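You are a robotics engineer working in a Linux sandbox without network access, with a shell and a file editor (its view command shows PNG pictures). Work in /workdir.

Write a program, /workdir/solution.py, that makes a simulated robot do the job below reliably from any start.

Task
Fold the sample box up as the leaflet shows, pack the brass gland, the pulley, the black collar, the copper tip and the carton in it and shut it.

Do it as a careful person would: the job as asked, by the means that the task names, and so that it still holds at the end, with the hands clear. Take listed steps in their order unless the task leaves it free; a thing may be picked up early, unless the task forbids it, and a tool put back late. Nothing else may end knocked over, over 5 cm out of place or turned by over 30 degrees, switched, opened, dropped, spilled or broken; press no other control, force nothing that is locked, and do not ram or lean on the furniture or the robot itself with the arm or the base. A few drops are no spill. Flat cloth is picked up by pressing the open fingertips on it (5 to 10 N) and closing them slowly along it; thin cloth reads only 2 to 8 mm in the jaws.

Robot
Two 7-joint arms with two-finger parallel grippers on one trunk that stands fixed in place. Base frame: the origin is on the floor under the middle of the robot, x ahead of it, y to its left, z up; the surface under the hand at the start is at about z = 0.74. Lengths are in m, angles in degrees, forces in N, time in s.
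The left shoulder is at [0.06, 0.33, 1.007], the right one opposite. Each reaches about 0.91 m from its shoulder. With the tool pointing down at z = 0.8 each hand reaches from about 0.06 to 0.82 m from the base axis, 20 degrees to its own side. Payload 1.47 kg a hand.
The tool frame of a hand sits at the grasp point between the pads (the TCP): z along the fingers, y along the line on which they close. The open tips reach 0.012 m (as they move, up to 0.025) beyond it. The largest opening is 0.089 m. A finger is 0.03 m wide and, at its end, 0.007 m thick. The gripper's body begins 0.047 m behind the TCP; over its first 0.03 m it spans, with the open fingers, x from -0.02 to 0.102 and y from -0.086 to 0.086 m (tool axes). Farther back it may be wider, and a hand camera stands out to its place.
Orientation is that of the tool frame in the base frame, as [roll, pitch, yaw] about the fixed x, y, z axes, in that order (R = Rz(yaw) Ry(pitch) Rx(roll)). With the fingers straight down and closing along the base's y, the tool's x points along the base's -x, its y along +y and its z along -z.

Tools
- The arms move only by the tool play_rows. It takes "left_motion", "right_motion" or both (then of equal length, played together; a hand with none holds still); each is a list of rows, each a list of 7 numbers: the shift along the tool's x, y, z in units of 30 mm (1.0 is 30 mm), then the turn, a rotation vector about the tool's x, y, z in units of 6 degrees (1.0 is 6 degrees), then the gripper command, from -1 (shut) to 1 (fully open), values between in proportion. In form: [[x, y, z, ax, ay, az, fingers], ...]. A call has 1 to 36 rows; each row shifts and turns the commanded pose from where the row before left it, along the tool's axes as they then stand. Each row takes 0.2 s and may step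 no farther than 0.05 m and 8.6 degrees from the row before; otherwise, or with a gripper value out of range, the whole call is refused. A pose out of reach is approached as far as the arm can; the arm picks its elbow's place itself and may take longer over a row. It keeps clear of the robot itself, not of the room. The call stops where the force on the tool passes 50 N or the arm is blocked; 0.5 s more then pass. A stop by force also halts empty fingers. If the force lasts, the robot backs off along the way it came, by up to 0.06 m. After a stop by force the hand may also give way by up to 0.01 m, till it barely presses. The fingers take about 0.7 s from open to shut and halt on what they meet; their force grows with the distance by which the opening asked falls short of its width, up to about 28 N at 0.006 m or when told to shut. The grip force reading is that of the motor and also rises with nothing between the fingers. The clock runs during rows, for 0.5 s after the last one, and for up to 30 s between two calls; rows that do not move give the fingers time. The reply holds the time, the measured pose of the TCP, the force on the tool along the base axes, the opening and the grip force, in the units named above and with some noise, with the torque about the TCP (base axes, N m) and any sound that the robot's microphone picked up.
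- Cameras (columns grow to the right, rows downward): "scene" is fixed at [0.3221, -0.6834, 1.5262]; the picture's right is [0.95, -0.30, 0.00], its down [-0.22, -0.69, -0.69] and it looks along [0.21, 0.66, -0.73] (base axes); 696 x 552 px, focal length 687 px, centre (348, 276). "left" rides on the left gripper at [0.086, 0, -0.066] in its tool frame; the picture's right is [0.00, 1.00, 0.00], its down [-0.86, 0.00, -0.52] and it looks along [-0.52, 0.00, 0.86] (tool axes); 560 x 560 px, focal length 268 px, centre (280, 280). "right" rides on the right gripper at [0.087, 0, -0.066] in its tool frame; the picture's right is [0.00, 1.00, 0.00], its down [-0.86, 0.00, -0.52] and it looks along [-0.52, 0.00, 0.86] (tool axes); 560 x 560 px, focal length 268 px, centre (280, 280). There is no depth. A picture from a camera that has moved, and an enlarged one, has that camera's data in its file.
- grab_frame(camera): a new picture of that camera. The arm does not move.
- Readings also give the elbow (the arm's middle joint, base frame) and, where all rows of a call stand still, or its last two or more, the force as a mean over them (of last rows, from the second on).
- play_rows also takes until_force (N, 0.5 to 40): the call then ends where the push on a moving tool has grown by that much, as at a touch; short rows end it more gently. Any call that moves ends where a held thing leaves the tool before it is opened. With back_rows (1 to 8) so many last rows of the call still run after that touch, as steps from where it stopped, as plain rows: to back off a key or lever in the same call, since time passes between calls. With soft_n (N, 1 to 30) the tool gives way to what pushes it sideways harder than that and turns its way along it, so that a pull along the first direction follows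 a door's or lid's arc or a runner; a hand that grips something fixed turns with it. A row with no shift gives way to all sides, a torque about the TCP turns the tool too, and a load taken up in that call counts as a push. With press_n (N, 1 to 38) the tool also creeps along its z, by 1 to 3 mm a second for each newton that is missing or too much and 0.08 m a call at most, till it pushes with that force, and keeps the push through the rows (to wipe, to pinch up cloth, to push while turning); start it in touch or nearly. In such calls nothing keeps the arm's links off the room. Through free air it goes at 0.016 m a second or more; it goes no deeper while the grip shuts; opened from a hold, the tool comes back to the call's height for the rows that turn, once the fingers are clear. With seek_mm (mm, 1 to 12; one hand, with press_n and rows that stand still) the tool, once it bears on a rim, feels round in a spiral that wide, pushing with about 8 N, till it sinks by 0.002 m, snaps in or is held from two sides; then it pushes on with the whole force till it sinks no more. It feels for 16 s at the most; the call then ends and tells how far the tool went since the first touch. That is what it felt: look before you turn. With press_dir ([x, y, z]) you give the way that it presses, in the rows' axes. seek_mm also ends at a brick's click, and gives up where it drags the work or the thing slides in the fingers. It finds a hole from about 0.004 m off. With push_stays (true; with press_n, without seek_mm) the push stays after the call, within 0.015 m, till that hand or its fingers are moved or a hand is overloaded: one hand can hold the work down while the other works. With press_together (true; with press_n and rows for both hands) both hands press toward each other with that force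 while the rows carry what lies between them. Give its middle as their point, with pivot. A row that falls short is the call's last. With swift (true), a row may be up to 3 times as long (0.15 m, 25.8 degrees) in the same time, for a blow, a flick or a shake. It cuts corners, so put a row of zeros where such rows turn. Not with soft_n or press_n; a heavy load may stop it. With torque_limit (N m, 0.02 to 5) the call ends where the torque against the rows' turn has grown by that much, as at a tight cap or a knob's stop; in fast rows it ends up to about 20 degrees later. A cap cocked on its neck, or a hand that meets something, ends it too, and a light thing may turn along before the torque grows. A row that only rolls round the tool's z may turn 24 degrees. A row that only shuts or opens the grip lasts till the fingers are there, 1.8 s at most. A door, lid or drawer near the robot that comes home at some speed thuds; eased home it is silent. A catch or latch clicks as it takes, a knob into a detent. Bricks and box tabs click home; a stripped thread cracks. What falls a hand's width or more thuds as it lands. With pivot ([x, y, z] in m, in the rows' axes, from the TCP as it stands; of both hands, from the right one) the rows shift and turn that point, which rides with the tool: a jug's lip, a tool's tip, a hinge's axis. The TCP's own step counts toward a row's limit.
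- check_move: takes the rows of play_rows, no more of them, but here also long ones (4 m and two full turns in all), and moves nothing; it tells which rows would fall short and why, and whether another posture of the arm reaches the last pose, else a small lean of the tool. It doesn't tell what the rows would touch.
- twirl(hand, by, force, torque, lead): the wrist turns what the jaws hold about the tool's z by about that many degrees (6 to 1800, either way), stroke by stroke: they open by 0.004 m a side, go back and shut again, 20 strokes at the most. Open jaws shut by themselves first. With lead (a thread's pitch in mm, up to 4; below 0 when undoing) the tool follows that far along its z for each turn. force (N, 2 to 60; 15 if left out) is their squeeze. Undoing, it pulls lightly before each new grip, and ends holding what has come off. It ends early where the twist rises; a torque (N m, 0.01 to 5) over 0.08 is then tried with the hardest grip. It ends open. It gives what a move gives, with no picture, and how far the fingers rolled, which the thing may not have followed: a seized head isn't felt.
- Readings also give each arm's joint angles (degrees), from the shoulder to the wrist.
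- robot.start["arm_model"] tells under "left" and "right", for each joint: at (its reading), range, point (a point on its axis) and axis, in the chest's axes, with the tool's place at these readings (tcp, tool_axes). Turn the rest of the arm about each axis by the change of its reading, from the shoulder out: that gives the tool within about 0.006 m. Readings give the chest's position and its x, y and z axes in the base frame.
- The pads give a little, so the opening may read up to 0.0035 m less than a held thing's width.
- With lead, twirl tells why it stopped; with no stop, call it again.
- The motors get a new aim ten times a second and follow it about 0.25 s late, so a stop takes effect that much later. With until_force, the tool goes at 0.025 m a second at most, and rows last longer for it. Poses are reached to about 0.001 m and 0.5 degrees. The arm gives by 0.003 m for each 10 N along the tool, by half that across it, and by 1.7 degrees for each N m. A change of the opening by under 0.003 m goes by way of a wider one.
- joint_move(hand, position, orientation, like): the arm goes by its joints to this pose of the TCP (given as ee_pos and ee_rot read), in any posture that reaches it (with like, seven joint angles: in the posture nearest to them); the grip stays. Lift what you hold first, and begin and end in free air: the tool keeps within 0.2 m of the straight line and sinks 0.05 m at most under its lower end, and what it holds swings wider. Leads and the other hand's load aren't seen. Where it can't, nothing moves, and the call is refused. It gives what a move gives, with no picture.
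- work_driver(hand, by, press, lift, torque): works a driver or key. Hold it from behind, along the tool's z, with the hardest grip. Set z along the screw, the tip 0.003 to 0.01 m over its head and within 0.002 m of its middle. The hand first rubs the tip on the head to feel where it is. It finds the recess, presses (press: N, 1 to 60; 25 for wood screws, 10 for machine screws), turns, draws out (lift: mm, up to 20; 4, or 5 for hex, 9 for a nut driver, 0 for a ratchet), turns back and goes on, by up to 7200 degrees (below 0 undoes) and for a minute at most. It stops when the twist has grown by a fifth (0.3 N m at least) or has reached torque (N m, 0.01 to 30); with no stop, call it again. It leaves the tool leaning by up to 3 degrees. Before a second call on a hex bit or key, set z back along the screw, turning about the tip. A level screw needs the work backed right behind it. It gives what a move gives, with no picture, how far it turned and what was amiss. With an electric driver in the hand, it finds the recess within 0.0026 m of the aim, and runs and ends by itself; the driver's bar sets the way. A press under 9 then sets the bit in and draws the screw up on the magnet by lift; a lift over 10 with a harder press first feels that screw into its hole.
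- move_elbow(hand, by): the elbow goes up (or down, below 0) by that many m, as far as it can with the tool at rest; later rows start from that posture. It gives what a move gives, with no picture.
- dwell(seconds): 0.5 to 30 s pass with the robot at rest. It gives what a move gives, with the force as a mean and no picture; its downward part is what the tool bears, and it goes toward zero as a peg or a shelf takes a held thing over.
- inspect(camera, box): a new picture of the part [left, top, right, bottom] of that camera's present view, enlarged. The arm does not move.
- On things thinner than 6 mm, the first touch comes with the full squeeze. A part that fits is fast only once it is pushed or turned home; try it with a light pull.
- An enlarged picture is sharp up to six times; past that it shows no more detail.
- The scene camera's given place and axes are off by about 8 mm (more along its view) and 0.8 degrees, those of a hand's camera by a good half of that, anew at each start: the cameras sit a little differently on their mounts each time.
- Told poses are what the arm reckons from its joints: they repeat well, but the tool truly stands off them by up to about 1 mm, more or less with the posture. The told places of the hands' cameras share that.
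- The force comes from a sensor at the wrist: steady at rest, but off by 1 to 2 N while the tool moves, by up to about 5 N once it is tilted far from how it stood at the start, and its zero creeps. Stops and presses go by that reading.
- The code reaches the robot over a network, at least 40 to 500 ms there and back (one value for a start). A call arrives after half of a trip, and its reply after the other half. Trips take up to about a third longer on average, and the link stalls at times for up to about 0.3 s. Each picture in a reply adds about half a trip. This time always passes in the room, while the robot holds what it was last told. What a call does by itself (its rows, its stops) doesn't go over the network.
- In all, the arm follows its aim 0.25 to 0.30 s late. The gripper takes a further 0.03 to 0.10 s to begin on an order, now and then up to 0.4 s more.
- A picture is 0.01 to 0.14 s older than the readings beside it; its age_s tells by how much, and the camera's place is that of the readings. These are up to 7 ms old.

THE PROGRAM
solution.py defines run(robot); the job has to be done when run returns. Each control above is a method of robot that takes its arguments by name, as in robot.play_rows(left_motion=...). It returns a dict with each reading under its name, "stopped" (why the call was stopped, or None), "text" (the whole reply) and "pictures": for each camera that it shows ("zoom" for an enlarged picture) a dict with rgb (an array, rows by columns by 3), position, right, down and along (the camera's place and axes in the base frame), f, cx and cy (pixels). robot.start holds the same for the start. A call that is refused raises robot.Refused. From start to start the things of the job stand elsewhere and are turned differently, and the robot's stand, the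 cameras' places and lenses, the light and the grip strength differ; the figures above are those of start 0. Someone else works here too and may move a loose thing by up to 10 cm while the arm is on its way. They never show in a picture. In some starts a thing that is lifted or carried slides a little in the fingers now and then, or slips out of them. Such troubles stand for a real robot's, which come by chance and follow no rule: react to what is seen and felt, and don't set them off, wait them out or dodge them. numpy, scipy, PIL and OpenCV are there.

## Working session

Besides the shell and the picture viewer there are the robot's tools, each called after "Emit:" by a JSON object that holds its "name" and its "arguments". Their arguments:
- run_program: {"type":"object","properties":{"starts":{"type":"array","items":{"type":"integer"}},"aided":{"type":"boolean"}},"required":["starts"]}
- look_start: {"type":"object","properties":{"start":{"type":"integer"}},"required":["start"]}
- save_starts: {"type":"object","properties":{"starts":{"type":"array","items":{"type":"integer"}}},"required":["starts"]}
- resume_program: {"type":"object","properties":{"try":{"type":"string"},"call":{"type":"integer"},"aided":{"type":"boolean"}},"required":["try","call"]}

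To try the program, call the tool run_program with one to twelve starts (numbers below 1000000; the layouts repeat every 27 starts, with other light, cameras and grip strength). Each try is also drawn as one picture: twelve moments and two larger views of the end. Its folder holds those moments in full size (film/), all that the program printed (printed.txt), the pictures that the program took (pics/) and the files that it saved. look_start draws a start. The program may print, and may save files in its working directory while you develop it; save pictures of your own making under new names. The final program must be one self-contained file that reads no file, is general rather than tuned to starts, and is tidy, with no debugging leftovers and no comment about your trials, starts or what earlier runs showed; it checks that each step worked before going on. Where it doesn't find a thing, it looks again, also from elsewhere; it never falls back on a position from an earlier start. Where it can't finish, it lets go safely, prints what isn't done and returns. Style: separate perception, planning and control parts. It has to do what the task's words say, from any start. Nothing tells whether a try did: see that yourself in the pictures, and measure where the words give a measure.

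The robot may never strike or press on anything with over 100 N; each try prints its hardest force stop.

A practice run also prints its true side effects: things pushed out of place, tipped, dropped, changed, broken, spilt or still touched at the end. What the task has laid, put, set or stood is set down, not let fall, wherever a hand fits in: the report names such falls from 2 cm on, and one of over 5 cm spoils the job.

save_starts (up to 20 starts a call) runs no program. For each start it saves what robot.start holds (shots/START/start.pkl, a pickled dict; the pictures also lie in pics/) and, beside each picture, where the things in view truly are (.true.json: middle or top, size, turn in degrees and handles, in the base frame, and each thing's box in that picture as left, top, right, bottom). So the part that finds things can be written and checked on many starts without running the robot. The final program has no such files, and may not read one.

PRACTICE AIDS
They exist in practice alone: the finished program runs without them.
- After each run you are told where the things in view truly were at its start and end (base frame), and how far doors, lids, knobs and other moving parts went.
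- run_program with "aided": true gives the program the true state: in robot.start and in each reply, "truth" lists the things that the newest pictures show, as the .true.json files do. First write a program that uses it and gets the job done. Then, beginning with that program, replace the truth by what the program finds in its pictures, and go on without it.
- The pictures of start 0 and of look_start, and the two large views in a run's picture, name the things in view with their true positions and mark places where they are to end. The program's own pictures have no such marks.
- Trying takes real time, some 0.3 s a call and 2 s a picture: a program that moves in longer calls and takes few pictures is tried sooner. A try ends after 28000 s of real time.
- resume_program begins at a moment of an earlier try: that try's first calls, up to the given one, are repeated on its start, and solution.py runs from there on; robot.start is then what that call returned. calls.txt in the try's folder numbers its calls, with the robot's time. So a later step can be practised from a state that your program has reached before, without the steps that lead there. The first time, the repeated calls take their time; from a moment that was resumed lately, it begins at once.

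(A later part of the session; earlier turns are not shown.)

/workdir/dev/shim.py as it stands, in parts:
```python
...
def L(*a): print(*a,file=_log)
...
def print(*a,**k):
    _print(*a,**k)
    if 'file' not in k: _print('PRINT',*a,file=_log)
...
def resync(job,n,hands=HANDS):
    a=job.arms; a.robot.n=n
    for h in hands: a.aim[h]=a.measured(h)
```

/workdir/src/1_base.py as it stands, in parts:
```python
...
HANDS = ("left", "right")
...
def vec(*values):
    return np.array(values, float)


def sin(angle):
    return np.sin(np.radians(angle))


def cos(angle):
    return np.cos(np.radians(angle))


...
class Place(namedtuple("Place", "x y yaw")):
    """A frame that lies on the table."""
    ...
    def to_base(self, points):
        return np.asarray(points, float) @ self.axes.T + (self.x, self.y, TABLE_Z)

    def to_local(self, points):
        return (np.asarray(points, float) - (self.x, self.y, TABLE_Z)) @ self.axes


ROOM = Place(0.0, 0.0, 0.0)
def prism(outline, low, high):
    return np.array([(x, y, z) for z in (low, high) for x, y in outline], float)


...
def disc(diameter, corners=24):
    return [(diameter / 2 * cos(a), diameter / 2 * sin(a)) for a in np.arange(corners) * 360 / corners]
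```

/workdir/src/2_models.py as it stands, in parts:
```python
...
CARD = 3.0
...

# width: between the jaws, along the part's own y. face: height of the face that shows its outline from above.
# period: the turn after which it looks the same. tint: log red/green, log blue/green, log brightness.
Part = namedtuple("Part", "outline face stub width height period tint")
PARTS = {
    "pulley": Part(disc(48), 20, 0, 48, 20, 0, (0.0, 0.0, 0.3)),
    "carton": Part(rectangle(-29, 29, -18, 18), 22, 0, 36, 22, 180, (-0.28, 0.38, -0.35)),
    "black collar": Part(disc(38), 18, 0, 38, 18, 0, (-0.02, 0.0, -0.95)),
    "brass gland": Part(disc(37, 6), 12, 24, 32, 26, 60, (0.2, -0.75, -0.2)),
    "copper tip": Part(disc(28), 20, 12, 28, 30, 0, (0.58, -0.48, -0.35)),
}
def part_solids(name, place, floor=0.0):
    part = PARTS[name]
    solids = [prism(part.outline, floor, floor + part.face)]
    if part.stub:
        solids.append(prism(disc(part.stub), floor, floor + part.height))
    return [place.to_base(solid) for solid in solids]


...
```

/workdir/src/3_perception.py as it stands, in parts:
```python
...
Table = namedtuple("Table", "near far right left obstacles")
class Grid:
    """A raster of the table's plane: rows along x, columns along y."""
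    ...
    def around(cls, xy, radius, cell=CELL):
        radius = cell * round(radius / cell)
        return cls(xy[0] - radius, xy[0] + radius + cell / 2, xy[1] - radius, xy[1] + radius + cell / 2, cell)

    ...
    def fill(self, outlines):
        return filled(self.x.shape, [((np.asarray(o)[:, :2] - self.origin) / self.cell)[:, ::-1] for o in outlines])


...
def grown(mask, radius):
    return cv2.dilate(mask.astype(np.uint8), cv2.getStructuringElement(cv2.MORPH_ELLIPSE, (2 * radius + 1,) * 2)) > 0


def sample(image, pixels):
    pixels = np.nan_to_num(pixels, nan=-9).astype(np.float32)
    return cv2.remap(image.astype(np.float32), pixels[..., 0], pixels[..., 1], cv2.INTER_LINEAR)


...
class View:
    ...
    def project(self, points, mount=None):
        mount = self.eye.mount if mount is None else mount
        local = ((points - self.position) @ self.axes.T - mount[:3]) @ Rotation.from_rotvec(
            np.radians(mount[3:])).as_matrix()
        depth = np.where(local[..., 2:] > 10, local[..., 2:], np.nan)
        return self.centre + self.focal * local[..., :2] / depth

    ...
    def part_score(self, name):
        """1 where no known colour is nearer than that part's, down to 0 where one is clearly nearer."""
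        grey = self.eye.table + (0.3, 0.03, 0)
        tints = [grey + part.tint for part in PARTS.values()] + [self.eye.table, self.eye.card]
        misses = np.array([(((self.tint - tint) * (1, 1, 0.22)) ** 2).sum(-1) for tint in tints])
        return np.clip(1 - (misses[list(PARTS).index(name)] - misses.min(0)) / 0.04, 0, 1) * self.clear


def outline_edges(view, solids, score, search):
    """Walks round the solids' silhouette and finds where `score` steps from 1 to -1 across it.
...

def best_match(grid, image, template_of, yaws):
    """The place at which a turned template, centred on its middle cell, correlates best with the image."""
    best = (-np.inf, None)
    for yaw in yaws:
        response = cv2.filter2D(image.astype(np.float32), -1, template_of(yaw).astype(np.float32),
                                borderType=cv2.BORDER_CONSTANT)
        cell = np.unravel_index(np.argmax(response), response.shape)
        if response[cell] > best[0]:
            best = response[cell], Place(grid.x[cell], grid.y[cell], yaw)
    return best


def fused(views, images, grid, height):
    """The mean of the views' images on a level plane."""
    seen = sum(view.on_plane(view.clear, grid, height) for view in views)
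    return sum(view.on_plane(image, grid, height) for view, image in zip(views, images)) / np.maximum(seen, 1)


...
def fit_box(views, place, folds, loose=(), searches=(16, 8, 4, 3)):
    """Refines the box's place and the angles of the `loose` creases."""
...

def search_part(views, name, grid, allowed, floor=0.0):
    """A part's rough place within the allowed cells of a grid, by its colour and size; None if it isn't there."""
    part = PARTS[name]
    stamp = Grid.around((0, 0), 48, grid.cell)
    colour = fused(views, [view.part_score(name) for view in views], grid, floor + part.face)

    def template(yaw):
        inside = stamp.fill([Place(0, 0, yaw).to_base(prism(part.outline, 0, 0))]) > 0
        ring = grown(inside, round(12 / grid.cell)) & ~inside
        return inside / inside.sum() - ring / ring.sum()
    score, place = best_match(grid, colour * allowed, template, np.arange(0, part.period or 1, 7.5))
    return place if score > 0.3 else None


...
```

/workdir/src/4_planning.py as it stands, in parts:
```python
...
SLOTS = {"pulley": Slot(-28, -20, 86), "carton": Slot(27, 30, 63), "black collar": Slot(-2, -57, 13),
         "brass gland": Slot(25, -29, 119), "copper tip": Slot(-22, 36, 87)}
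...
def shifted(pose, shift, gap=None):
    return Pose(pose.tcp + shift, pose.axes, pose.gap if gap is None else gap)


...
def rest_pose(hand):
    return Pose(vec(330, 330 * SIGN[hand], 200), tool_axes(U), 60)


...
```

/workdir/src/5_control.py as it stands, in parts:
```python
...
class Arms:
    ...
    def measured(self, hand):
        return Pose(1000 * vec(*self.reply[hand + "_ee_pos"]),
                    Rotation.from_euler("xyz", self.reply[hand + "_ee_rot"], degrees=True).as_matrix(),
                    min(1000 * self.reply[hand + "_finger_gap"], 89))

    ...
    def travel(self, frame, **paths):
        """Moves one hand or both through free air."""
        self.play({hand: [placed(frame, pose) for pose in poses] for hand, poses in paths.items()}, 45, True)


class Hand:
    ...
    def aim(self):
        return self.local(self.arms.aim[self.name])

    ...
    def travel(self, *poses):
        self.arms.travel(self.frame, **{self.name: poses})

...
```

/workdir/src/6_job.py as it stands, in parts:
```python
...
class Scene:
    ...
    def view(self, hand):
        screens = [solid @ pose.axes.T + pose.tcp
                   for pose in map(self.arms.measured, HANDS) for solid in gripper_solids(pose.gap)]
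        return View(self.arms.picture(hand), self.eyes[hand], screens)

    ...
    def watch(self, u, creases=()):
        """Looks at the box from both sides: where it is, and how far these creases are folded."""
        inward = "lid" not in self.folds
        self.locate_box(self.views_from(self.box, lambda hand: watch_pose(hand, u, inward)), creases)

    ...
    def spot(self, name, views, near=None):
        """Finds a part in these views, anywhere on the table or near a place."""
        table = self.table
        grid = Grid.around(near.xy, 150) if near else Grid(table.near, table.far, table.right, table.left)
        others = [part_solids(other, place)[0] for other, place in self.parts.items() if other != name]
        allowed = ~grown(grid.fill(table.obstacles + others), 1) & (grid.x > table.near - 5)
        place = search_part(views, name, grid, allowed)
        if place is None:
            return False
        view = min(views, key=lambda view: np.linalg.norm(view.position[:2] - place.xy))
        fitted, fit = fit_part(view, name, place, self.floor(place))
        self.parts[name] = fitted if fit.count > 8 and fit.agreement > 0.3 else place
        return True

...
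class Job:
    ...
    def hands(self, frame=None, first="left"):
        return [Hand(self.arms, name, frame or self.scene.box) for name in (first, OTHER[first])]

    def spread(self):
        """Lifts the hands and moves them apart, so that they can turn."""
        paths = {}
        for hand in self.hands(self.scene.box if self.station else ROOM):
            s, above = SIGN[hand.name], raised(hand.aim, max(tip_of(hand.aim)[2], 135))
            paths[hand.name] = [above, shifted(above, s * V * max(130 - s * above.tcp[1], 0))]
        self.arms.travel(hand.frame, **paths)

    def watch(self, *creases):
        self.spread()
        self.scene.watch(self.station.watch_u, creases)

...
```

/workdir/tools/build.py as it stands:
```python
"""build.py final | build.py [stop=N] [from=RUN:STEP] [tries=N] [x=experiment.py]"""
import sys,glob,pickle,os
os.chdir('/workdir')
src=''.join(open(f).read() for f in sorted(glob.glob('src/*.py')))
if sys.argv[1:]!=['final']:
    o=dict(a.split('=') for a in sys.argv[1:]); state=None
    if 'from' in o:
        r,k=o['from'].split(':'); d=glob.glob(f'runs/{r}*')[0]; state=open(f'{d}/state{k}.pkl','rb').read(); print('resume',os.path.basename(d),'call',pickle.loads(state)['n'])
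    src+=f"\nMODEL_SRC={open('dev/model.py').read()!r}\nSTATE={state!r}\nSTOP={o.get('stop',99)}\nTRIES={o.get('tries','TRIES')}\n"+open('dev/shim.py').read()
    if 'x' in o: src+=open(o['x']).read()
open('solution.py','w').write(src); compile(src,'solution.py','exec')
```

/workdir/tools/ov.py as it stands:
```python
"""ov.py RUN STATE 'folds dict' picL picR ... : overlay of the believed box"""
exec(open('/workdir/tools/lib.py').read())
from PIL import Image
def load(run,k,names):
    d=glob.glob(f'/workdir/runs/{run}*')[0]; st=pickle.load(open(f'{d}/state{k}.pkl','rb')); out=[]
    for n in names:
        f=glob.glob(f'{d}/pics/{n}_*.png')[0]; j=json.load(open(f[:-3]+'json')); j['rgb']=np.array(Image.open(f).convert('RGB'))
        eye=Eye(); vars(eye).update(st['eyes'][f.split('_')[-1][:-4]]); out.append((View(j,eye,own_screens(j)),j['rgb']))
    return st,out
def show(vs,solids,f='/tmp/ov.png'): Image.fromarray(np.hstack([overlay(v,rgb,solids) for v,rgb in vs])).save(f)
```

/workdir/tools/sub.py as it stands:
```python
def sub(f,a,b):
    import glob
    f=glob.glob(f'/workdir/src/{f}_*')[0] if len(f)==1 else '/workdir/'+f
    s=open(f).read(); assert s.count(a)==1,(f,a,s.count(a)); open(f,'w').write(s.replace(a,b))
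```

```bash
cd /workdir && cat runs/067*/log.txt | cut -c1-330
```

```text
start [175.4, -90.0, -87.6, 77.9, -76.8, 96.4, 74.5] [0.356, -0.301, 1.0089] [0.4882, 0.0771, 0.7781] [163.1, 41.2, -118.5, 149.7, 39.3, 52.8, 104.7]
elbow up [175.4, -83.6, -95.1, 78.5, -69.2, 90.5, 73.2] [0.3549, -0.3012, 1.0349] [0.4879, 0.077, 0.778] [163.1, 41.2, -118.5, 149.7, 39.3, 52.8, 104.7]
oint angles: [175.4, -83.6, -95.1, 78.5, -69.2, 90.5, 73.2]
right_elbow: [0.3549, -0.3012, 1.0349]
right hand out of reach, approached as far as the arm can: row 1
chest position: [0.0, -0.0, 1.0071]
chest axes: [[1.0, 0.0, 0.0], [0.0, 1.0, 0.0], [0.0, 0.0, 1.0]]
stops so far: 1, the hardest at 50 N
449 788s R(113,-10,69)g69.9 J[175,-80,-92,78,-66,94,74]   bw=87 rbe=89 wt=83 lbe=90 l=95 iw=96 fw=89 lf=84 lfe=90 box(0,-1;0.2)  right hand out of reach, approached as far as the arm can: row 2 (row 2: joint 1 at its end (1 is at the shoulder); short by 0.028 m and 0.0 degrees) 
the right hand does not reach a pose
risen [175.3, -79.6, -92.4, 77.6, -66.0, 93.8, 73.8] [0.352, -0.3011, 1.058] [0.4887, 0.0768, 0.8271] [163.1, 41.2, -118.5, 149.7, 39.3, 52.8, 104.7]
elbow down [175.2, -82.4, -89.1, 77.5, -69.3, 96.2, 74.6] [0.3538, -0.3019, 1.047] [0.4888, 0.0763, 0.827] [163.1, 41.2, -118.5, 149.7, 39.3, 52.8, 104.7]
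joint angles: [175.2, -82.4, -89.1, 77.5, -69.3, 96.2, 74.6]
right_elbow: [0.3538, -0.3019, 1.047]
right hand out of reach, approached as far as the arm can: row 1
chest position: [0.0, -0.0, 1.0071]
chest axes: [[1.0, 0.0, 0.0], [0.0, 1.0, 0.0], [0.0, 0.0, 1.0]]
stops so far: 1, the hardest at 50 N
elbow up [175.2, -79.3, -92.7, 77.7, -65.7, 93.6, 73.7] [0.352, -0.3019, 1.059] [0.4888, 0.0764, 0.827] [163.1, 41.2, -118.5, 149.7, 39.3, 52.8, 104.7]
_joint angles: [175.2, -79.3, -92.7, 77.7, -65.7, 93.6, 73.7]
right_elbow: [0.352, -0.3019, 1.059]
right hand out of reach, approached as far as the arm can: row 1
chest position: [0.0, -0.0, 1.0071]
chest axes: [[1.0, 0.0, 0.0], [0.0, 1.0, 0.0], [0.0, 0.0, 1.0]]
stops so far: 1, the hardest at 50 N
```

```bash
cd /workdir && cat tools/lib.py; cat runs/065_start5/pics/413_left.json | head -c 600; ls runs/065_start4/pics | grep png | tail -16 | tr '\n' ' '; ls runs/065_start4 runs/065_start5 | tr '\n' ' '
```

```text
import pickle,json,glob,sys,os,time
for _f in ('1_base','2_models','3_perception','4_planning','5_control','6_job'):
    _p=f'/workdir/src/{_f}.py'
    if os.path.exists(_p): exec(compile(open(_p).read(),_p,'exec'))
np.set_printoptions(precision=1,suppress=True,linewidth=200)
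def own_screens(pic,gap=89):
    A=np.array([pic['right'],pic['down'],pic['along']]); C=np.array([[0,1,0],[-.856,0,-.517],[-.517,0,.856]]); R=A.T@C
    p=np.array(pic['position'])*1000-R@vec(86,0,-66)
    return [s@R.T+p for s in gripper_solids(gap)]
def true_box(T): b=T['sample box']; return Place(b['centre'][0]*1000,b['centre'][1]*1000,b['yaw']+90)
def shot_truth(s):
    T={}
    for f in glob.glob(f'/workdir/shots/{s}/pics/*.true.json'):
        for t in json.load(open(f))['things']: T[t['name']]=t
    return T
def overlay(view,rgb,solids,col=(255,0,0),k=1):
    im=cv2.resize(rgb,None,fx=k,fy=k,interpolation=cv2.INTER_CUBIC) if rgb.shape[0]==view.shape[0] else rgb
    for s in solids:
        c=view.project(s)
        if not np.isnan(c).any(): cv2.polylines(im,[cv2.convexHull(np.round(((c+.5)*k-.5)*16).astype(np.int32))],True,col,1,cv2.LINE_AA,4)
    return im
{"position": [0.3988, 0.088, 0.9309], "right": [-0.0011, -1.0, -0.0009], "down": [-0.8564, 0.0004, 0.5163], "along": [-0.5163, 0.0013, -0.8564], "f": 268.2, "cx": 280.0, "cy": 280.0, "age_s": 0.048}357_left.png 358_right.png 362_left.png 374_left.png 378_right.png 390_right.png 394_left.png 405_left.png 408_left.png 420_left.png 424_right.png 436_right.png 439_left.png 440_right.png 472_left.png 473_right.png runs/065_start4: calls.txt film film.png log.txt pics printed.txt solution.py state0.pkl state1.pkl state10.pkl state11.pkl state12.pkl state13.pkl state14.pkl state15.pkl state16.pkl state17.pkl state18.pkl state19.pkl state2.pkl state20.pkl state3.pkl state4.pkl state5.pkl state6.pkl state7.pkl state8.pkl state9.pkl  runs/065_start5: calls.txt film film.png log.txt pics printed.txt solution.py state0.pkl state1.pkl state10.pkl state11.pkl state12.pkl state13.pkl state14.pkl state15.pkl state16.pkl state17.pkl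 state18.pkl state19.pkl state2.pkl state3.pkl state4.pkl state5.pkl state6.pkl state7.pkl state8.pkl state9.pkl 
```

```bash
cd /workdir && cat > /tmp/e.py <<'EOF'
exec(open('/workdir/tools/sub.py').read())
sub('2','''# width: between the jaws, along the part's own y. face: height of the face that shows its outline from above.
''','''# face: height of the face that shows its outline from above. stub, bore: diameters of what stands on it and of
# the hole in it. width: between the jaws, along the part's own y.
''')
sub('2','"outline face stub width height period tint"','"outline face stub bore width height period tint"')
sub('2','Part(disc(48), 20, 0, 48,','Part(disc(48), 20, 0, 8, 48,')
sub('2','22, 0, 36, 22, 180','22, 0, 0, 36, 22, 180')
sub('2','Part(disc(38), 18, 0, 38,','Part(disc(38), 18, 0, 22, 38,')
sub('2','12, 24, 32, 26','12, 24, 0, 32, 26')
sub('2','20, 12, 28, 30','20, 12, 0, 28, 30')
sub('3','''        ring = grown(inside, round(12 / grid.cell)) & ~inside
''','''        ring = grown(inside, round(12 / grid.cell)) & ~inside
        inside &= np.hypot(stamp.x, stamp.y) >= part.bore / 2
''')
sub('3',"    return place if score > 0.3 else None\n","    return place if score > 0.3 else None\n")
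EOF
python3 /tmp/e.py; cat > /tmp/t.py <<'EOF'
exec(open('/workdir/tools/ov.py').read())
_bm=best_match
def best_match(*a):
    r=_bm(*a); best_match.s=r[0]; return r
for run,k,pics in (('065_start5',19,(369,381,385,397,401,413,423,435,438,449,453,465)),('065_start4',19,(357,358,362,374,378,390,394,405,408,420,424,436))):
    st,vs=load(run,k,pics); box=Place(*st['box']); folds=st['folds']
    for n,(v,rgb) in zip(pics,vs):
        d=box.to_local(v.position); out=f'{run} {n} cam{d}'
        if abs(d[1])<10 and abs(d[0]-26)<10:
            p,a,f=fit_box([v],Place(box.x+5,box.y-5,box.yaw+2),folds); out+=f' box{vec(*p)-vec(*box)} n{f.count} a{f.agreement:.2f}'
            for name,s in SLOTS.items():
                xy=box.to_base((s.u,s.v,0))[:2]; g=Grid.around(xy,24)
                pl=search_part([v],name,Grid.around(xy,60),np.ones((41,41),bool),CARD)
                out+=f' | {name[:7]} {best_match.s:.2f}'+(f' {np.linalg.norm(pl.xy-xy):.0f}' if pl else '')
        print(out)
EOF
python3 /tmp/t.py
```

```text
065_start5 369 cam[312.2 268.5 157.7]
065_start5 381 cam[ 27.9  -1.4 191.6] box[ 5.  -0.8  0.2] n118 a0.44 | pulley 0.89 0 | carton 0.00 | black c 0.15 | brass g 0.03 | copper  0.34 44
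065_start5 385 cam[ 178.9 -135.6  162.9]
065_start5 397 cam[ 25.4  -0.5 191.8] box[5.  0.  0.5] n118 a0.33 | pulley 0.88 0 | carton 0.72 0 | black c 0.21 | brass g 0.05 | copper  0.35 47
065_start5 401 cam[231.5 403.8 161.3]
065_start5 413 cam[ 27.3   0.3 190.9] box[ 5.  -0.4  0.2] n119 a0.39 | pulley 0.82 0 | carton 0.72 0 | black c 0.32 0 | brass g 0.06 | copper  0.23
065_start5 423 cam[  18.7 -141.5  161.4]
065_start5 435 cam[ 26.9  -0.4 190.8] box[ 5.  -0.3  0.4] n118 a0.32 | pulley 0.81 0 | carton 0.74 4 | black c 0.37 0 | brass g 0.06 | copper  0.19
065_start5 438 cam[207.5 330.2 161.9]
065_start5 449 cam[ 27.   -1.  191.3] box[ 5.  -0.5  0.3] n120 a0.38 | pulley 0.81 0 | carton 0.73 4 | black c 0.49 0 | brass g 0.77 0 | copper  0.24
065_start5 453 cam[ 301.  -234.1  164.6]
065_start5 465 cam[ 26.   -0.8 192. ] box[ 5.  -0.   0.3] n118 a0.40 | pulley 0.82 4 | carton 0.73 3 | black c 0.53 0 | brass g 0.75 0 | copper  0.91 3
065_start4 357 cam[ -0.5  63.9 205.5]
065_start4 358 cam[  1.  -63.2 208. ]
065_start4 362 cam[ 58.4 198.3 158.4]
065_start4 374 cam[ 25.9   0.9 190.5] box[ 5.  -0.3  0.4] n102 a0.31 | pulley 0.89 0 | carton 0.00 | black c 0.12 | brass g 0.00 | copper  0.05
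065_start4 378 cam[ 171.3 -370.2  162.9]
065_start4 390 cam[ 26.1  -0.1 192. ] box[5.  0.1 0.6] n104 a0.26 | pulley 0.88 0 | carton 0.75 3 | black c 0.18 | brass g 0.00 | copper  0.00
065_start4 394 cam[248.4 198.5 161.1]
065_start4 405 cam[ 26.1  -0.  190.6] box[ 5.  -0.9  0.3] n102 a0.30 | pulley 0.83 0 | carton 0.73 3 | black c 0.72 0 | brass g 0.02 | copper  0.10
065_start4 408 cam[137.1 171.8 163.4]
065_start4 420 cam[ 25.7  -0.2 191.1] box[ 5.  -0.3  0.3] n102 a0.29 | pulley 0.81 0 | carton 0.74 3 | black c 0.67 0 | brass g 0.79 3 | copper  0.07
065_start4 424 cam[ 272.8 -441.1  164. ]
065_start4 436 cam[ 26.1  -0.2 191.8] box[5.  0.3 0.7] n106 a0.26 | pulley 0.82 0 | carton 0.74 3 | black c 0.73 0 | brass g 0.81 0 | copper  0.83 4
```

```bash
cd /workdir && cat > /tmp/t.py <<'EOF'
exec(open('/workdir/tools/ov.py').read())
import collections
R=collections.defaultdict(list)
for d in sorted(glob.glob('runs/059*')+glob.glob('runs/065*')+glob.glob('runs/060*')):
    run=os.path.basename(d)
    if not os.path.exists(d+'/state1.pkl'): continue
    nums=sorted(f.split('/')[-1][:3] for f in glob.glob(d+'/pics/*.png'))[3:9]
    jobs=[(1,nums)]
    if run=='065_start5': jobs+=[(19,[465,449]),(14,[385,401,438,453,336])]
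    if run=='065_start4': jobs+=[(19,[436,420]),(14,[362,378,394,408,424])]
    for k,nums in jobs:
        st,vs=load(run,k,nums)
        for v,rgb in vs:
            grey=v.eye.table+(0.3,0.03,0)
            for name,p in st['parts'].items():
                P=PARTS[name]; r=(P.width/2+max(P.bore,P.stub)/2)/2 if name!='carton' else 14
                pts=Place(*p).to_base([(r*cos(a),r*sin(a),P.face+(3 if k==19 else 0)) for a in range(0,360,15)])
                px=v.project(pts)[None]
                if np.isnan(px).any() or sample(v.clear,px).min()<.99: continue
                t=np.median([sample(v.tint[...,c],px)[0] for c in range(3)],axis=1)-grey
                R[name].append((*t,k))
            if k==19:
                px=v.project(Place(*st['box']).to_base([(u,w,3) for u in(-50,-30,0,30) for w in (-75,72)]))[None]
                print('floor',np.round(np.array([sample(v.tint[...,c],px)[0] for c in range(3)]).T-grey,2)[[0,1,4,5]].tolist(),'card',np.round(v.eye.card-grey,2).tolist())
for n,r in R.items():
    r=np.array(r)
    for k in (1,14,19):
        q=r[r[:,3]==k][:,:3]
        if len(q): print(n,k,len(q),np.round(np.percentile(q,(0,10,50,90,100),axis=0).T,2).tolist())
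EOF
python3 /tmp/t.py
```

```text
floor [[0.18, -0.3, -0.96], [0.19, -0.32, -0.92], [0.03, -0.01, -0.14], [0.18, -0.29, -0.57]] card [0.18, -0.29, 0.02]
floor [[0.19, -0.31, -0.89], [0.21, -0.34, -0.77], [0.03, -0.01, -0.09], [0.21, -0.28, -0.44]] card [0.19, -0.29, 0.04]
floor [[0.21, -0.26, -1.02], [0.21, -0.34, -1.09], [0.03, 0.0, -0.16], [0.18, -0.28, -0.44]] card [0.19, -0.29, 0.07]
floor [[0.19, -0.34, -1.19], [0.22, -0.33, -1.13], [0.03, 0.01, -0.03], [0.19, -0.29, -0.47]] card [0.18, -0.29, 0.08]
pulley 1 23 [[-0.06, -0.0, 0.01, 0.01, 0.02], [-0.03, -0.02, -0.01, 0.01, 0.05], [-0.16, 0.05, 0.24, 0.75, 0.79]]
pulley 14 4 [[-0.28, -0.26, -0.11, 0.01, 0.01], [-0.03, -0.03, -0.01, 0.0, 0.0], [-0.71, -0.48, 0.24, 0.46, 0.48]]
pulley 19 4 [[-0.0, -0.0, 0.0, 0.01, 0.01], [0.0, 0.0, 0.01, 0.01, 0.01], [0.42, 0.45, 0.57, 0.7, 0.73]]
black collar 1 26 [[-0.07, -0.06, 0.01, 0.03, 0.04], [-0.03, -0.02, -0.01, 0.0, 0.01], [-1.06, -1.03, -0.82, -0.12, -0.0]]
black collar 14 4 [[-0.3, -0.29, -0.12, 0.03, 0.03], [-0.03, -0.03, -0.02, -0.0, 0.0], [-0.51, -0.48, -0.17, 0.09, 0.1]]
black collar 19 4 [[0.03, 0.03, 0.03, 0.04, 0.04], [-0.01, -0.01, -0.0, 0.01, 0.01], [-0.44, -0.41, -0.26, -0.17, -0.16]]
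brass gland 1 28 [[0.02, 0.15, 0.22, 0.25, 0.26], [-0.77, -0.73, -0.66, -0.55, -0.18], [-0.54, -0.42, -0.14, 0.25, 0.67]]
brass gland 14 5 [[0.23, 0.24, 0.24, 0.25, 0.26], [-0.76, -0.76, -0.72, -0.71, -0.7], [-0.24, -0.22, -0.05, 0.3, 0.35]]
brass gland 19 4 [[0.21, 0.21, 0.22, 0.22, 0.22], [-0.72, -0.72, -0.7, -0.68, -0.68], [0.14, 0.17, 0.25, 0.29, 0.3]]
copper tip 1 34 [[0.37, 0.47, 0.52, 0.59, 0.7], [-0.63, -0.51, -0.44, -0.38, -0.3], [-0.77, -0.68, -0.41, -0.08, 0.1]]
copper tip 14 3 [[0.32, 0.32, 0.34, 0.53, 0.57], [-0.46, -0.45, -0.37, -0.37, -0.36], [-0.32, -0.18, 0.36, 0.37, 0.37]]
copper tip 19 4 [[0.2, 0.2, 0.38, 0.58, 0.58], [-0.53, -0.53, -0.41, -0.29, -0.29], [-0.3, -0.3, -0.22, -0.15, -0.15]]
carton 1 27 [[-0.32, -0.31, -0.26, -0.22, -0.18], [0.3, 0.31, 0.34, 0.37, 0.4], [-0.45, -0.36, -0.3, -0.25, -0.17]]
carton 14 4 [[-0.29, -0.29, -0.26, -0.24, -0.23], [-0.03, -0.03, 0.16, 0.36, 0.36], [-0.57, -0.52, -0.37, 0.0, 0.15]]
carton 19 4 [[-0.3, -0.3, -0.28, -0.27, -0.27], [0.37, 0.37, 0.37, 0.38, 0.38], [-0.64, -0.61, -0.51, -0.4, -0.36]]
```

```bash
cd /workdir && cat > /tmp/e.py <<'EOF'
exec(open('/workdir/tools/sub.py').read())
sub('2','''# period: the turn after which it looks the same. tint: log red/green, log blue/green, log brightness.
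''','''# period: the turn after which it looks the same. tint: log red/green, log blue/green, range of log brightness.
''')
sub('2','(0.0, 0.0, 0.3)','(0.0, 0.0, 0.1, 0.9)')
sub('2','(-0.28, 0.38, -0.35)','(-0.28, 0.36, -0.7, -0.1)')
sub('2','(-0.02, 0.0, -0.95)','(0.0, 0.0, -1.3, -0.2)')
sub('2','(0.2, -0.75, -0.2)','(0.22, -0.72, -0.6, 0.5)')
sub('2','(0.58, -0.48, -0.35)','(0.55, -0.46, -0.8, 0.3)')
sub('3','''        grey = self.eye.table + (0.3, 0.03, 0)
        tints = [grey + part.tint for part in PARTS.values()] + [self.eye.table, self.eye.card]
        misses = np.array([(((self.tint - tint) * (1, 1, 0.22)) ** 2).sum(-1) for tint in tints])
''','''        grey = self.eye.table + (0.3, 0.03, 0)
        tints = [part.tint for part in PARTS.values()]
        tints += [(*(ground - grey)[:2], -1.3, 0.2) for ground in (self.eye.table, self.eye.card)]
        red, blue, light = np.moveaxis(self.tint - grey, -1, 0)
        misses = np.array([(red - r) ** 2 + (blue - b) ** 2 + 0.1 * (light - np.clip(light, low, high)) ** 2
                           for r, b, low, high in tints])
''')
EOF
python3 /tmp/e.py; cat > /tmp/t2.py <<'EOF'
exec(open('/workdir/tools/ov.py').read())
_bm=best_match
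def best_match(*a):
    r=_bm(*a); best_match.s=r[0]; return r
for run,k,pics in (('065_start5',19,(381,413,435,465)),('065_start4',19,(374,405,436))):
    st,vs=load(run,k,pics); box=Place(*st['box']); folds=st['folds']
    for n,(v,rgb) in zip(pics,vs):
        out=f'{run} {n}'
        for name,s in SLOTS.items():
            xy=box.to_base((s.u,s.v,0))[:2]; g=Grid.around(xy,60)
            others=[part_solids(o,Place(*p))[0] for o,p in st['parts'].items() if o!=name]
            pl=search_part([v],name,g,~grown(g.fill(others),1),CARD)
            out+=f' | {name[:7]} {best_match.s:.2f}'+(f' {np.linalg.norm(pl.xy-xy):.0f}' if pl else '')
        print(out)
for d in sorted(glob.glob('runs/059*')+glob.glob('runs/065*')+glob.glob('runs/05[3-7]*')):
    run=os.path.basename(d)
    if not os.path.exists(d+'/state1.pkl') or not os.path.exists(d+'/state0.pkl'): continue
    nums=sorted(f.split('/')[-1][:3] for f in glob.glob(d+'/pics/*.png'))[3:9]
    st,vs=load(run,1,nums); views=[v for v,_ in vs]; t=Table(*st['table']); g=Grid(t.near,t.far,t.right,t.left); out=run; found={}
    for name in PARTS:
        al=~grown(g.fill(t.obstacles+[part_solids(o,p)[0] for o,p in found.items()]),1)
        pl=search_part(views,name,g,al); s1=best_match.s; found[name]=pl
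        search_part(views,name,g,al&~grown(g.fill([part_solids(name,pl)[0]]),4))
        out+=f" | {s1:.2f}/{best_match.s:.2f} d{np.linalg.norm(pl.xy-st['parts'][name][:2]):.0f}"
    print(out)
EOF
python3 /tmp/t2.py
```

```text
065_start5 381 | pulley 0.84 0 | carton 0.00 | black c 0.01 | brass g 0.00 | copper  0.11
065_start5 413 | pulley 0.86 0 | carton 0.72 0 | black c 0.75 0 | brass g 0.00 | copper  0.02
065_start5 435 | pulley 0.85 0 | carton 0.74 4 | black c 0.76 3 | brass g 0.00 | copper  0.01
065_start5 465 | pulley 0.86 4 | carton 0.73 3 | black c 0.74 4 | brass g 0.77 0 | copper  0.85 3
065_start4 374 | pulley 0.88 0 | carton 0.00 | black c 0.05 | brass g 0.00 | copper  0.02
065_start4 405 | pulley 0.87 0 | carton 0.73 3 | black c 0.82 0 | brass g 0.00 | copper  0.02
065_start4 436 | pulley 0.86 0 | carton 0.73 3 | black c 0.77 0 | brass g 0.82 0 | copper  0.82 0
059_start0 | 0.71/0.54 d1 | 0.73/0.02 d3 | 0.73/0.53 d1 | 0.77/0.05 d4 | 0.65/0.00 d2
059_start1 | 0.78/0.49 d1 | 0.75/0.00 d3 | 0.77/0.50 d2 | 0.79/0.11 d4 | 0.68/0.00 d4
059_start2 | 0.81/0.54 d1 | 0.74/0.00 d3 | 0.79/0.40 d3 | 0.63/0.02 d1 | 0.76/0.00 d5
059_start3 | 0.83/0.65 d1 | 0.76/0.00 d2 | 0.80/0.54 d2 | 0.62/0.05 d1 | 0.72/0.00 d1
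065_start0 | 0.72/0.52 d1 | 0.73/0.02 d2 | 0.73/0.49 d1 | 0.76/0.06 d3 | 0.65/0.00 d1
065_start4 | 0.78/0.57 d2 | 0.71/0.00 d4 | 0.76/0.45 d2 | 0.74/0.05 d3 | 0.71/0.00 d5
065_start5 | 0.86/0.52 d2 | 0.64/0.02 d1 | 0.75/0.45 d4 | 0.65/0.07 d4 | 0.66/0.00 d4
065_start6 | 0.86/0.56 d1 | 0.67/0.06 d2 | 0.77/0.58 d2 | 0.79/0.07 d3 | 0.65/0.00 d5
```

```bash
cd /workdir && cat > /tmp/t3.py <<'EOF'
exec(open('/workdir/tools/ov.py').read())
_bm=best_match
def best_match(*a):
    r=_bm(*a); best_match.s=r[0]; best_match.p=r[1]; return r
ims=[]
for d in sorted(glob.glob('runs/059*')+glob.glob('runs/065*'))[1:]:
    run=os.path.basename(d)
    nums=sorted(f.split('/')[-1][:3] for f in glob.glob(d+'/pics/*.png'))[3:9]
    st,vs=load(run,1,nums); views=[v for v,_ in vs]; t=Table(*st['table']); g=Grid(t.near,t.far,t.right,t.left); out=run+str(vec(*t[:4])); found={}
    for name in ('pulley','black collar'):
        al=~grown(g.fill(t.obstacles+[part_solids(o,Place(*p))[0] for o,p in st['parts'].items()]),3)
        search_part(views,name,g,al)
        out+=f" | {best_match.s:.2f} {vec(*best_match.p)}"
    print(out)
    if len(ims)<2:
        im=np.dstack([fused(views,[rgb[...,c]*v.clear for v,rgb in vs],g,18) for c in range(3)])
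        sc=[fused(views,[v.part_score(n) for v in views],g,18)*255 for n in ('pulley','black collar')]
        ims.append(np.vstack([im]+[np.dstack([s]*3) for s in sc])[::-1,::-1])
h=max(i.shape[0] for i in ims)
Image.fromarray(np.hstack([np.pad(i,((0,h-i.shape[0]),(0,4),(0,0))) for i in ims]).astype(np.uint8)).save('/tmp/a.png')
EOF
python3 /tmp/t3.py
```

```text
059_start1[ 328. 1004. -740.  548.] | 0.50 [ 880. -683.    0.] | 0.48 [ 988. -170.    0.]
059_start2[ 232.  908. -644.  644.] | 0.54 [250. 622.   0.] | 0.40 [895. 457.   0.]
059_start3[ 332. 1008. -648.  644.] | 0.61 [ 992. -501.    0.] | 0.54 [989. 480.   0.]
065_start0[ 284.  952. -544.  740.] | 0.52 [302. 716.   0.] | 0.49 [935. 488.   0.]
065_start4[ 328. 1008. -740.  544.] | 0.57 [ 982. -725.    0.] | 0.45 [991.  19.   0.]
065_start5[ 284.  956. -544.  740.] | 0.51 [ 791. -505.    0.] | 0.45 [938. 473.   0.]
065_start6[ 380. 1056. -552.  740.] | 0.56 [1037.  483.    0.] | 0.59 [1037.  -18.    0.]
```

View /tmp/a.png

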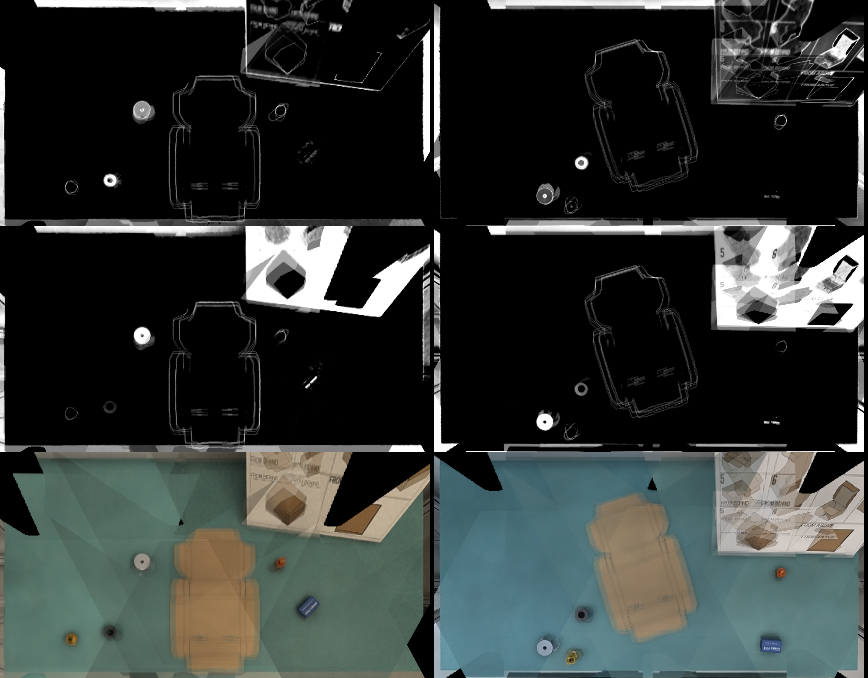

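```bash
cd /workdir && cat > /tmp/e.py <<'EOF'
exec(open('/workdir/tools/sub.py').read())
sub('3','''def best_match(grid, image, template_of, yaws):
    """The place at which a turned template, centred on its middle cell, correlates best with the image."""
    best = (-np.inf, None)
    for yaw in yaws:
        response = cv2.filter2D(image.astype(np.float32), -1, template_of(yaw).astype(np.float32),
                                borderType=cv2.BORDER_CONSTANT)
''','''def best_match(grid, image, template_of, yaws, allowed=True):
    """The allowed place at which a turned template, centred on its middle cell, correlates best with the image."""
    best = (-np.inf, None)
    for yaw in yaws:
        response = allowed * cv2.filter2D(image.astype(np.float32), -1, template_of(yaw).astype(np.float32),
                                          borderType=cv2.BORDER_REPLICATE)
''')
sub('3','''def search_part(views, name, grid, allowed, floor=0.0):
    """A part's rough place within the allowed cells of a grid, by its colour and size; None if it isn't there."""
    part = PARTS[name]
    stamp = Grid.around((0, 0), 48, grid.cell)
    colour = fused(views, [view.part_score(name) for view in views], grid, floor + part.face)
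''','''def search_part(views, name, grid, table, others):
    """A part's rough place on the table, by its colour and size; None if it isn't there."""
    part = PARTS[name]
    stamp = Grid.around((0, 0), 48, grid.cell)
    colour = fused(views, [view.part_score(name) for view in views], grid, part.face) * ~grown(grid.fill(others), 1)
    allowed = (grid.x > table.near) & (grid.x < table.far - 60) & (grid.y > table.right + 40) & (grid.y < table.left - 40)
    allowed &= ~grown(grid.fill(table.obstacles), 3)
''')
sub('3','''    score, place = best_match(grid, colour * allowed, template, np.arange(0, part.period or 1, 7.5))
    return place if score > 0.3 else None
''','''    score, place = best_match(grid, colour, template, np.arange(0, part.period or 1, 7.5), allowed)
    return place if score > 0.4 else None
''')
sub('6','''        table = self.table
        grid = Grid.around(near.xy, 150) if near else Grid(table.near, table.far, table.right, table.left)
        others = [part_solids(other, place)[0] for other, place in self.parts.items() if other != name]
        allowed = ~grown(grid.fill(table.obstacles + others), 1) & (grid.x > table.near - 5)
        place = search_part(views, name, grid, allowed)
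''','''        grid = Grid.around(near.xy, 150) if near else Grid(150, 1000, -800, 800)
        others = [part_solids(other, place)[0] for other, place in self.parts.items() if other != name]
        place = search_part(views, name, grid, self.table, others)
''')
EOF
python3 /tmp/e.py; cat > /tmp/t2.py <<'EOF'
exec(open('/workdir/tools/ov.py').read())
_bm=best_match
def best_match(*a):
    r=_bm(*a); best_match.s=r[0]; best_match.p=r[1]; return r
for d in sorted(glob.glob('runs/059*')+glob.glob('runs/065*')+glob.glob('runs/05[3-7]*')):
    run=os.path.basename(d)
    if not os.path.exists(d+'/state1.pkl') or not os.path.exists(d+'/state0.pkl'): continue
    nums=sorted(f.split('/')[-1][:3] for f in glob.glob(d+'/pics/*.png'))[3:9]
    st,vs=load(run,1,nums); views=[v for v,_ in vs]; t=Table(*st['table']); g=Grid(150,1000,-800,800); out=run; found={}
    for name in PARTS:
        oth=[part_solids(o,p)[0] for o,p in found.items()]
        pl=search_part(views,name,g,t,oth); s1=best_match.s; found[name]=pl
        search_part(views,name,g,t,oth+[Place(*pl).to_base(prism(disc(80),0,0))])
        out+=f" | {s1:.2f}/{best_match.s:.2f} d{np.linalg.norm(pl.xy-st['parts'][name][:2]):.0f}"+(str(best_match.p.xy) if best_match.s>.3 else '')
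    print(out)
EOF
python3 /tmp/t2.py
```

```text
059_start0 | 0.71/0.27 d2 | 0.73/0.02 d1 | 0.72/0.18 d4 | 0.77/0.06 d2 | 0.66/0.00 d2
059_start1 | 0.79/0.36 d1[ 891. -698.] | 0.73/0.00 d2 | 0.76/0.20 d3 | 0.78/0.11 d5 | 0.68/0.00 d5
059_start2 | 0.81/0.30 d1 | 0.74/0.00 d3 | 0.80/0.20 d2 | 0.63/0.02 d3 | 0.75/0.00 d4
059_start3 | 0.85/0.28 d1 | 0.77/0.00 d3 | 0.82/0.19 d2 | 0.63/0.05 d2 | 0.69/0.00 d2
065_start0 | 0.72/0.28 d2 | 0.73/0.02 d1 | 0.73/0.18 d4 | 0.78/0.06 d2 | 0.66/0.00 d2
065_start4 | 0.78/0.35 d2[ 330. -698.] | 0.71/0.00 d4 | 0.76/0.32 d2[ 945. -671.] | 0.74/0.04 d2 | 0.71/0.00 d6
065_start5 | 0.86/0.39 d2[ 792. -503.] | 0.65/0.03 d3 | 0.78/0.20 d4 | 0.64/0.07 d5 | 0.67/0.00 d2
065_start6 | 0.83/0.41 d3[381. 673.] | 0.67/0.02 d1 | 0.75/0.24 d3 | 0.80/0.07 d5 | 0.66/0.00 d4
```

```bash
cd /workdir && sed -i 's/return place if score > 0.4 else None\n\n\ndef fit_part/X/' src/3_perception.py && python3 - <<'EOF'
exec(open('/workdir/tools/sub.py').read())
sub('3','''7.5), allowed)
    return place if score > 0.4 else None''','''7.5), allowed)
    return place if score > 0.45 else None''')
EOF
cat tools/pack.py
```

```text
import numpy as np, itertools
from scipy.optimize import minimize
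# name, half width along closing, half length across, round?, height
IT=[('carton',18,29,0,22),('pulley',24,24,1,20),('collar',19,19,1,18),('gland',17.5,17.5,1,26),('tip',14,14,1,30)]
TIPW={'carton':9,'pulley':8,'collar':8,'gland':6,'tip':14}
def outline(it,x):
    _,a,b,r,h=it; t=np.linspace(0,2*np.pi,24,endpoint=False)
    P=np.c_[a*np.cos(t),a*np.sin(t)] if r else np.array([(a*i,b*j) for i in(-1,-.5,0,.5,1) for j in(-1,-.6,-.2,.2,.6,1) if abs(i)==1 or abs(j)==1])
    return rot(P,x)
def rot(P,x):
    c,s=np.cos(x[2]),np.sin(x[2]); return P@np.array([[c,s],[-s,c]])+x[:2]
def sd(it,x,P):
    c,s=np.cos(x[2]),np.sin(x[2]); Q=(P-x[:2])@np.array([[c,-s],[s,c]])
    if it[3]: return np.hypot(*Q.T)-it[1]
    d=np.abs(Q)-[it[1],it[2]]; return np.hypot(*np.maximum(d,0).T)+np.minimum(d.max(1),0)
def fingers(it,x,w):
    h=it[1]+3; z=w-TIPW[it[0]]; out=h+(6+7*min(z,9)/9+max(0,z-9)*31/49)
    return rot(np.array([(s*a,b) for s in(-1,1) for a,bb in((h,15),(h+6,15),(out,12)) for b in(-bb,0,bb)]),x)
def margins(X,order):
    m=[]
    for k,i in enumerate(order):
        it=IT[i]; x=X[3*i:3*i+3]; P=outline(it,x)
        m+=[P[:,0].min()+55,64-P[:,0].max(),79-P[:,1].max(),P[:,1].min()+79]
        F=fingers(it,x,47); m+=[F[:,0].min()+60.8,64.2-F[:,0].max(),85-F[:,1].max(),F[:,1].min()+85]
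        for j in order[:k]:
            y=X[3*j:3*j+3]; m+=[sd(IT[j],y,P).min(),sd(it,x,outline(IT[j],y)).min(),sd(IT[j],y,fingers(it,x,3+IT[j][4])).min()]
    return np.array(m)
rng=np.random.default_rng(0); res=[]
import time; t0=time.time()
while time.time()-t0<200:
    order=list(rng.permutation(5)); X=np.c_[rng.uniform(-35,40,5),rng.uniform(-55,55,5),rng.uniform(0,3.14,5)*20].ravel()
    sc=np.tile([1,1,1/20],5)
    r=minimize(lambda z:-z[-1],np.r_[X,-20],jac=lambda z:np.r_[np.zeros(15),-1],constraints={'type':'ineq','fun':lambda z:margins(z[:-1]*sc,order)-z[-1]},method='SLSQP',options={'maxiter':40})
    X=r.x[:-1]*sc; res.append((margins(X,order).min(),order,X))
res.sort(key=lambda r:-r[0]); print(len(res))
for m,o,X in res[:6]: print('%.1f'%m,[(IT[i][0],round(X[3*i]),round(X[3*i+1]),round(np.degrees(X[3*i+2]))%180) for i in o])
```

```bash
cd /workdir && cat > dev/exp.py <<'EOF'

def experiment(job):
    resync(job,447)
    a=job.arms; r=a.robot; left,right=job.hands()
    def J(t): L(t,*[(a.reply[h+'_joint angles'],a.reply[h+'_elbow']) for h in HANDS],a.reply['time_s'])
    J('start')
    right.travel(shifted(right.aim,(0,-150,20))); J('aside')
    job.spread(); J('spread')
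    a.travel(ROOM,**{h:[rest_pose(h)] for h in HANDS}); J('rest')
    for h in HANDS:
        a.reply=r.move_elbow(hand=h,by=0.1); J('elbow up')
    for h in HANDS:
        t=a.reply['time_s']
        try:
            a.reply=r.joint_move(hand=h,position=a.reply[h+'_ee_pos'],orientation=a.reply[h+'_ee_rot'],like=[0,-20,0,90,0,80,0]); J('jm'); L([l for l in a.reply['text'].split('\n') if not re.match(r'(left|right)_|chest',l)])
        except r.Refused as e: L('refused',e)
    for h in HANDS: a.aim[h]=a.measured(h)._replace(gap=60)
    job.watch(); J('watch')
EOF
python3 tools/build.py from=065_start5:19 x=dev/exp.py
```

```text
resume 065_start5 call 415
```

Emit:
{"name": "resume_program", "arguments": {"try": "065_start5", "call": 447, "aided": true}}

```text
start 5: the program ran to its end; ended at 825 s after 21 calls; force stops 0; side effects: none; picture: runs/068_start5/film.png
truly, at the start (base frame, m): sample box middle [0.537, 0.089, 0.741], turned -72.0 degrees; brass gland middle [0.499, 0.387, 0.753], turned -128.0 degrees; sample box inside top [0.538, 0.09, 0.743], turned -72.0 degrees; pulley middle [0.597, 0.345, 0.75], turned 88.0 degrees; black collar middle [0.52, 0.469, 0.749], turned -164.0 degrees; copper tip middle [0.587, -0.172, 0.755], turned 105.0 degrees; carton middle [0.523, -0.134, 0.751], turned -107.0 degrees; sample box right front ear middle [0.481, -0.044, 0.741], turned to -0.0 degrees (shut 90.0, open 0.0); sample box right side middle [0.57, -0.014, 0.741], turned to 0.0 degrees (shut 90.0, open 0.0); sample box wall top middle [0.425, 0.053, 0.741], turned to -0.0 degrees (shut 90.0, open 0.0); sample box inner wall middle [0.401, 0.045, 0.741], turned to 0.0 degrees (shut 90.0, open 0.0); sample box front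 wall middle [0.449, 0.061, 0.741], turned to -0.0 degrees (shut 90.0, open 0.0); sample box left front ear middle [0.413, 0.164, 0.741], turned to -0.0 degrees (shut 90.0, open 0.0); sample box left side middle [0.503, 0.193, 0.741], turned to 0.0 degrees (shut 90.0, open 0.0); sample box right back ear middle [0.657, 0.014, 0.741], turned to 0.0 degrees (shut 90.0, open 0.0); sample box left back ear middle [0.589, 0.221, 0.741], turned to 0.0 degrees (shut 90.0, open 0.0)
truly, at the end (base frame, m): sample box inside top [0.374, 0.087, 0.743], turned -90.0 degrees; sample box left lid wing middle [0.378, 0.169, 0.767], turned to 88.9 degrees (shut 90.0, open 0.0); sample box left side middle [0.373, 0.173, 0.764], turned to 89.6 degrees (shut 90.0, open 0.0); sample box wall top middle [0.306, 0.087, 0.787], turned to 83.4 degrees (shut 90.0, open 0.0); sample box lid middle [0.379, 0.087, 0.784], turned to 95.0 degrees (shut 90.0, open 0.0); sample box inner wall middle [0.31, 0.087, 0.765], turned to 95.7 degrees (shut 90.0, open 0.0); sample box front wall middle [0.303, 0.087, 0.764], turned to 89.4 degrees (shut 90.0, open 0.0); sample box lid flap middle [0.315, 0.087, 0.763], turned to 84.4 degrees (shut 90.0, open 0.0); sample box back wall middle [0.442, 0.086, 0.764], turned to 87.3 degrees (shut 90.0, open 0.0); sample box right lid wing middle [0.377, 0.005, 0.767], turned to 89.0 degrees (shut 90.0, open 0.0); sample box right side middle [0.372, 0.0, 0.764], turned to 89.6 degrees (shut 90.0, open 0.0)
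truly, parts that move: sample box right front ear turns from 90 (shut) to 0 (open) degrees: -0 at the start, -0 to 89.6 on the way, 89.6 at the end; sample box right side turns from 90 (shut) to 0 (open) degrees: 0 at the start, 0 to 89.6 on the way, 89.6 at the end; sample box wall top turns from 90 (shut) to 0 (open) degrees: -0 at the start, -0 to 83.4 on the way, 83.4 at the end; sample box inner wall turns from 90 (shut) to 0 (open) degrees: 0 at the start, 0 to 95.7 on the way, 95.7 at the end; sample box front wall turns from 90 (shut) to 0 (open) degrees: -0 at the start, -0 to 89.4 on the way, 89.4 at the end; sample box left front ear turns from 90 (shut) to 0 (open) degrees: -0 at the start, -0 to 89.6 on the way, 89.6 at the end; sample box left side turns from 90 (shut) to 0 (open) degrees: 0 at the start, 0 to 89.6 on the way, 89.6 at the end; sample box right back ear turns from 90 (shut) to 0 (open) degrees: 0 at the start, 0 to 89.4 on the way, 89.4 at the end
```

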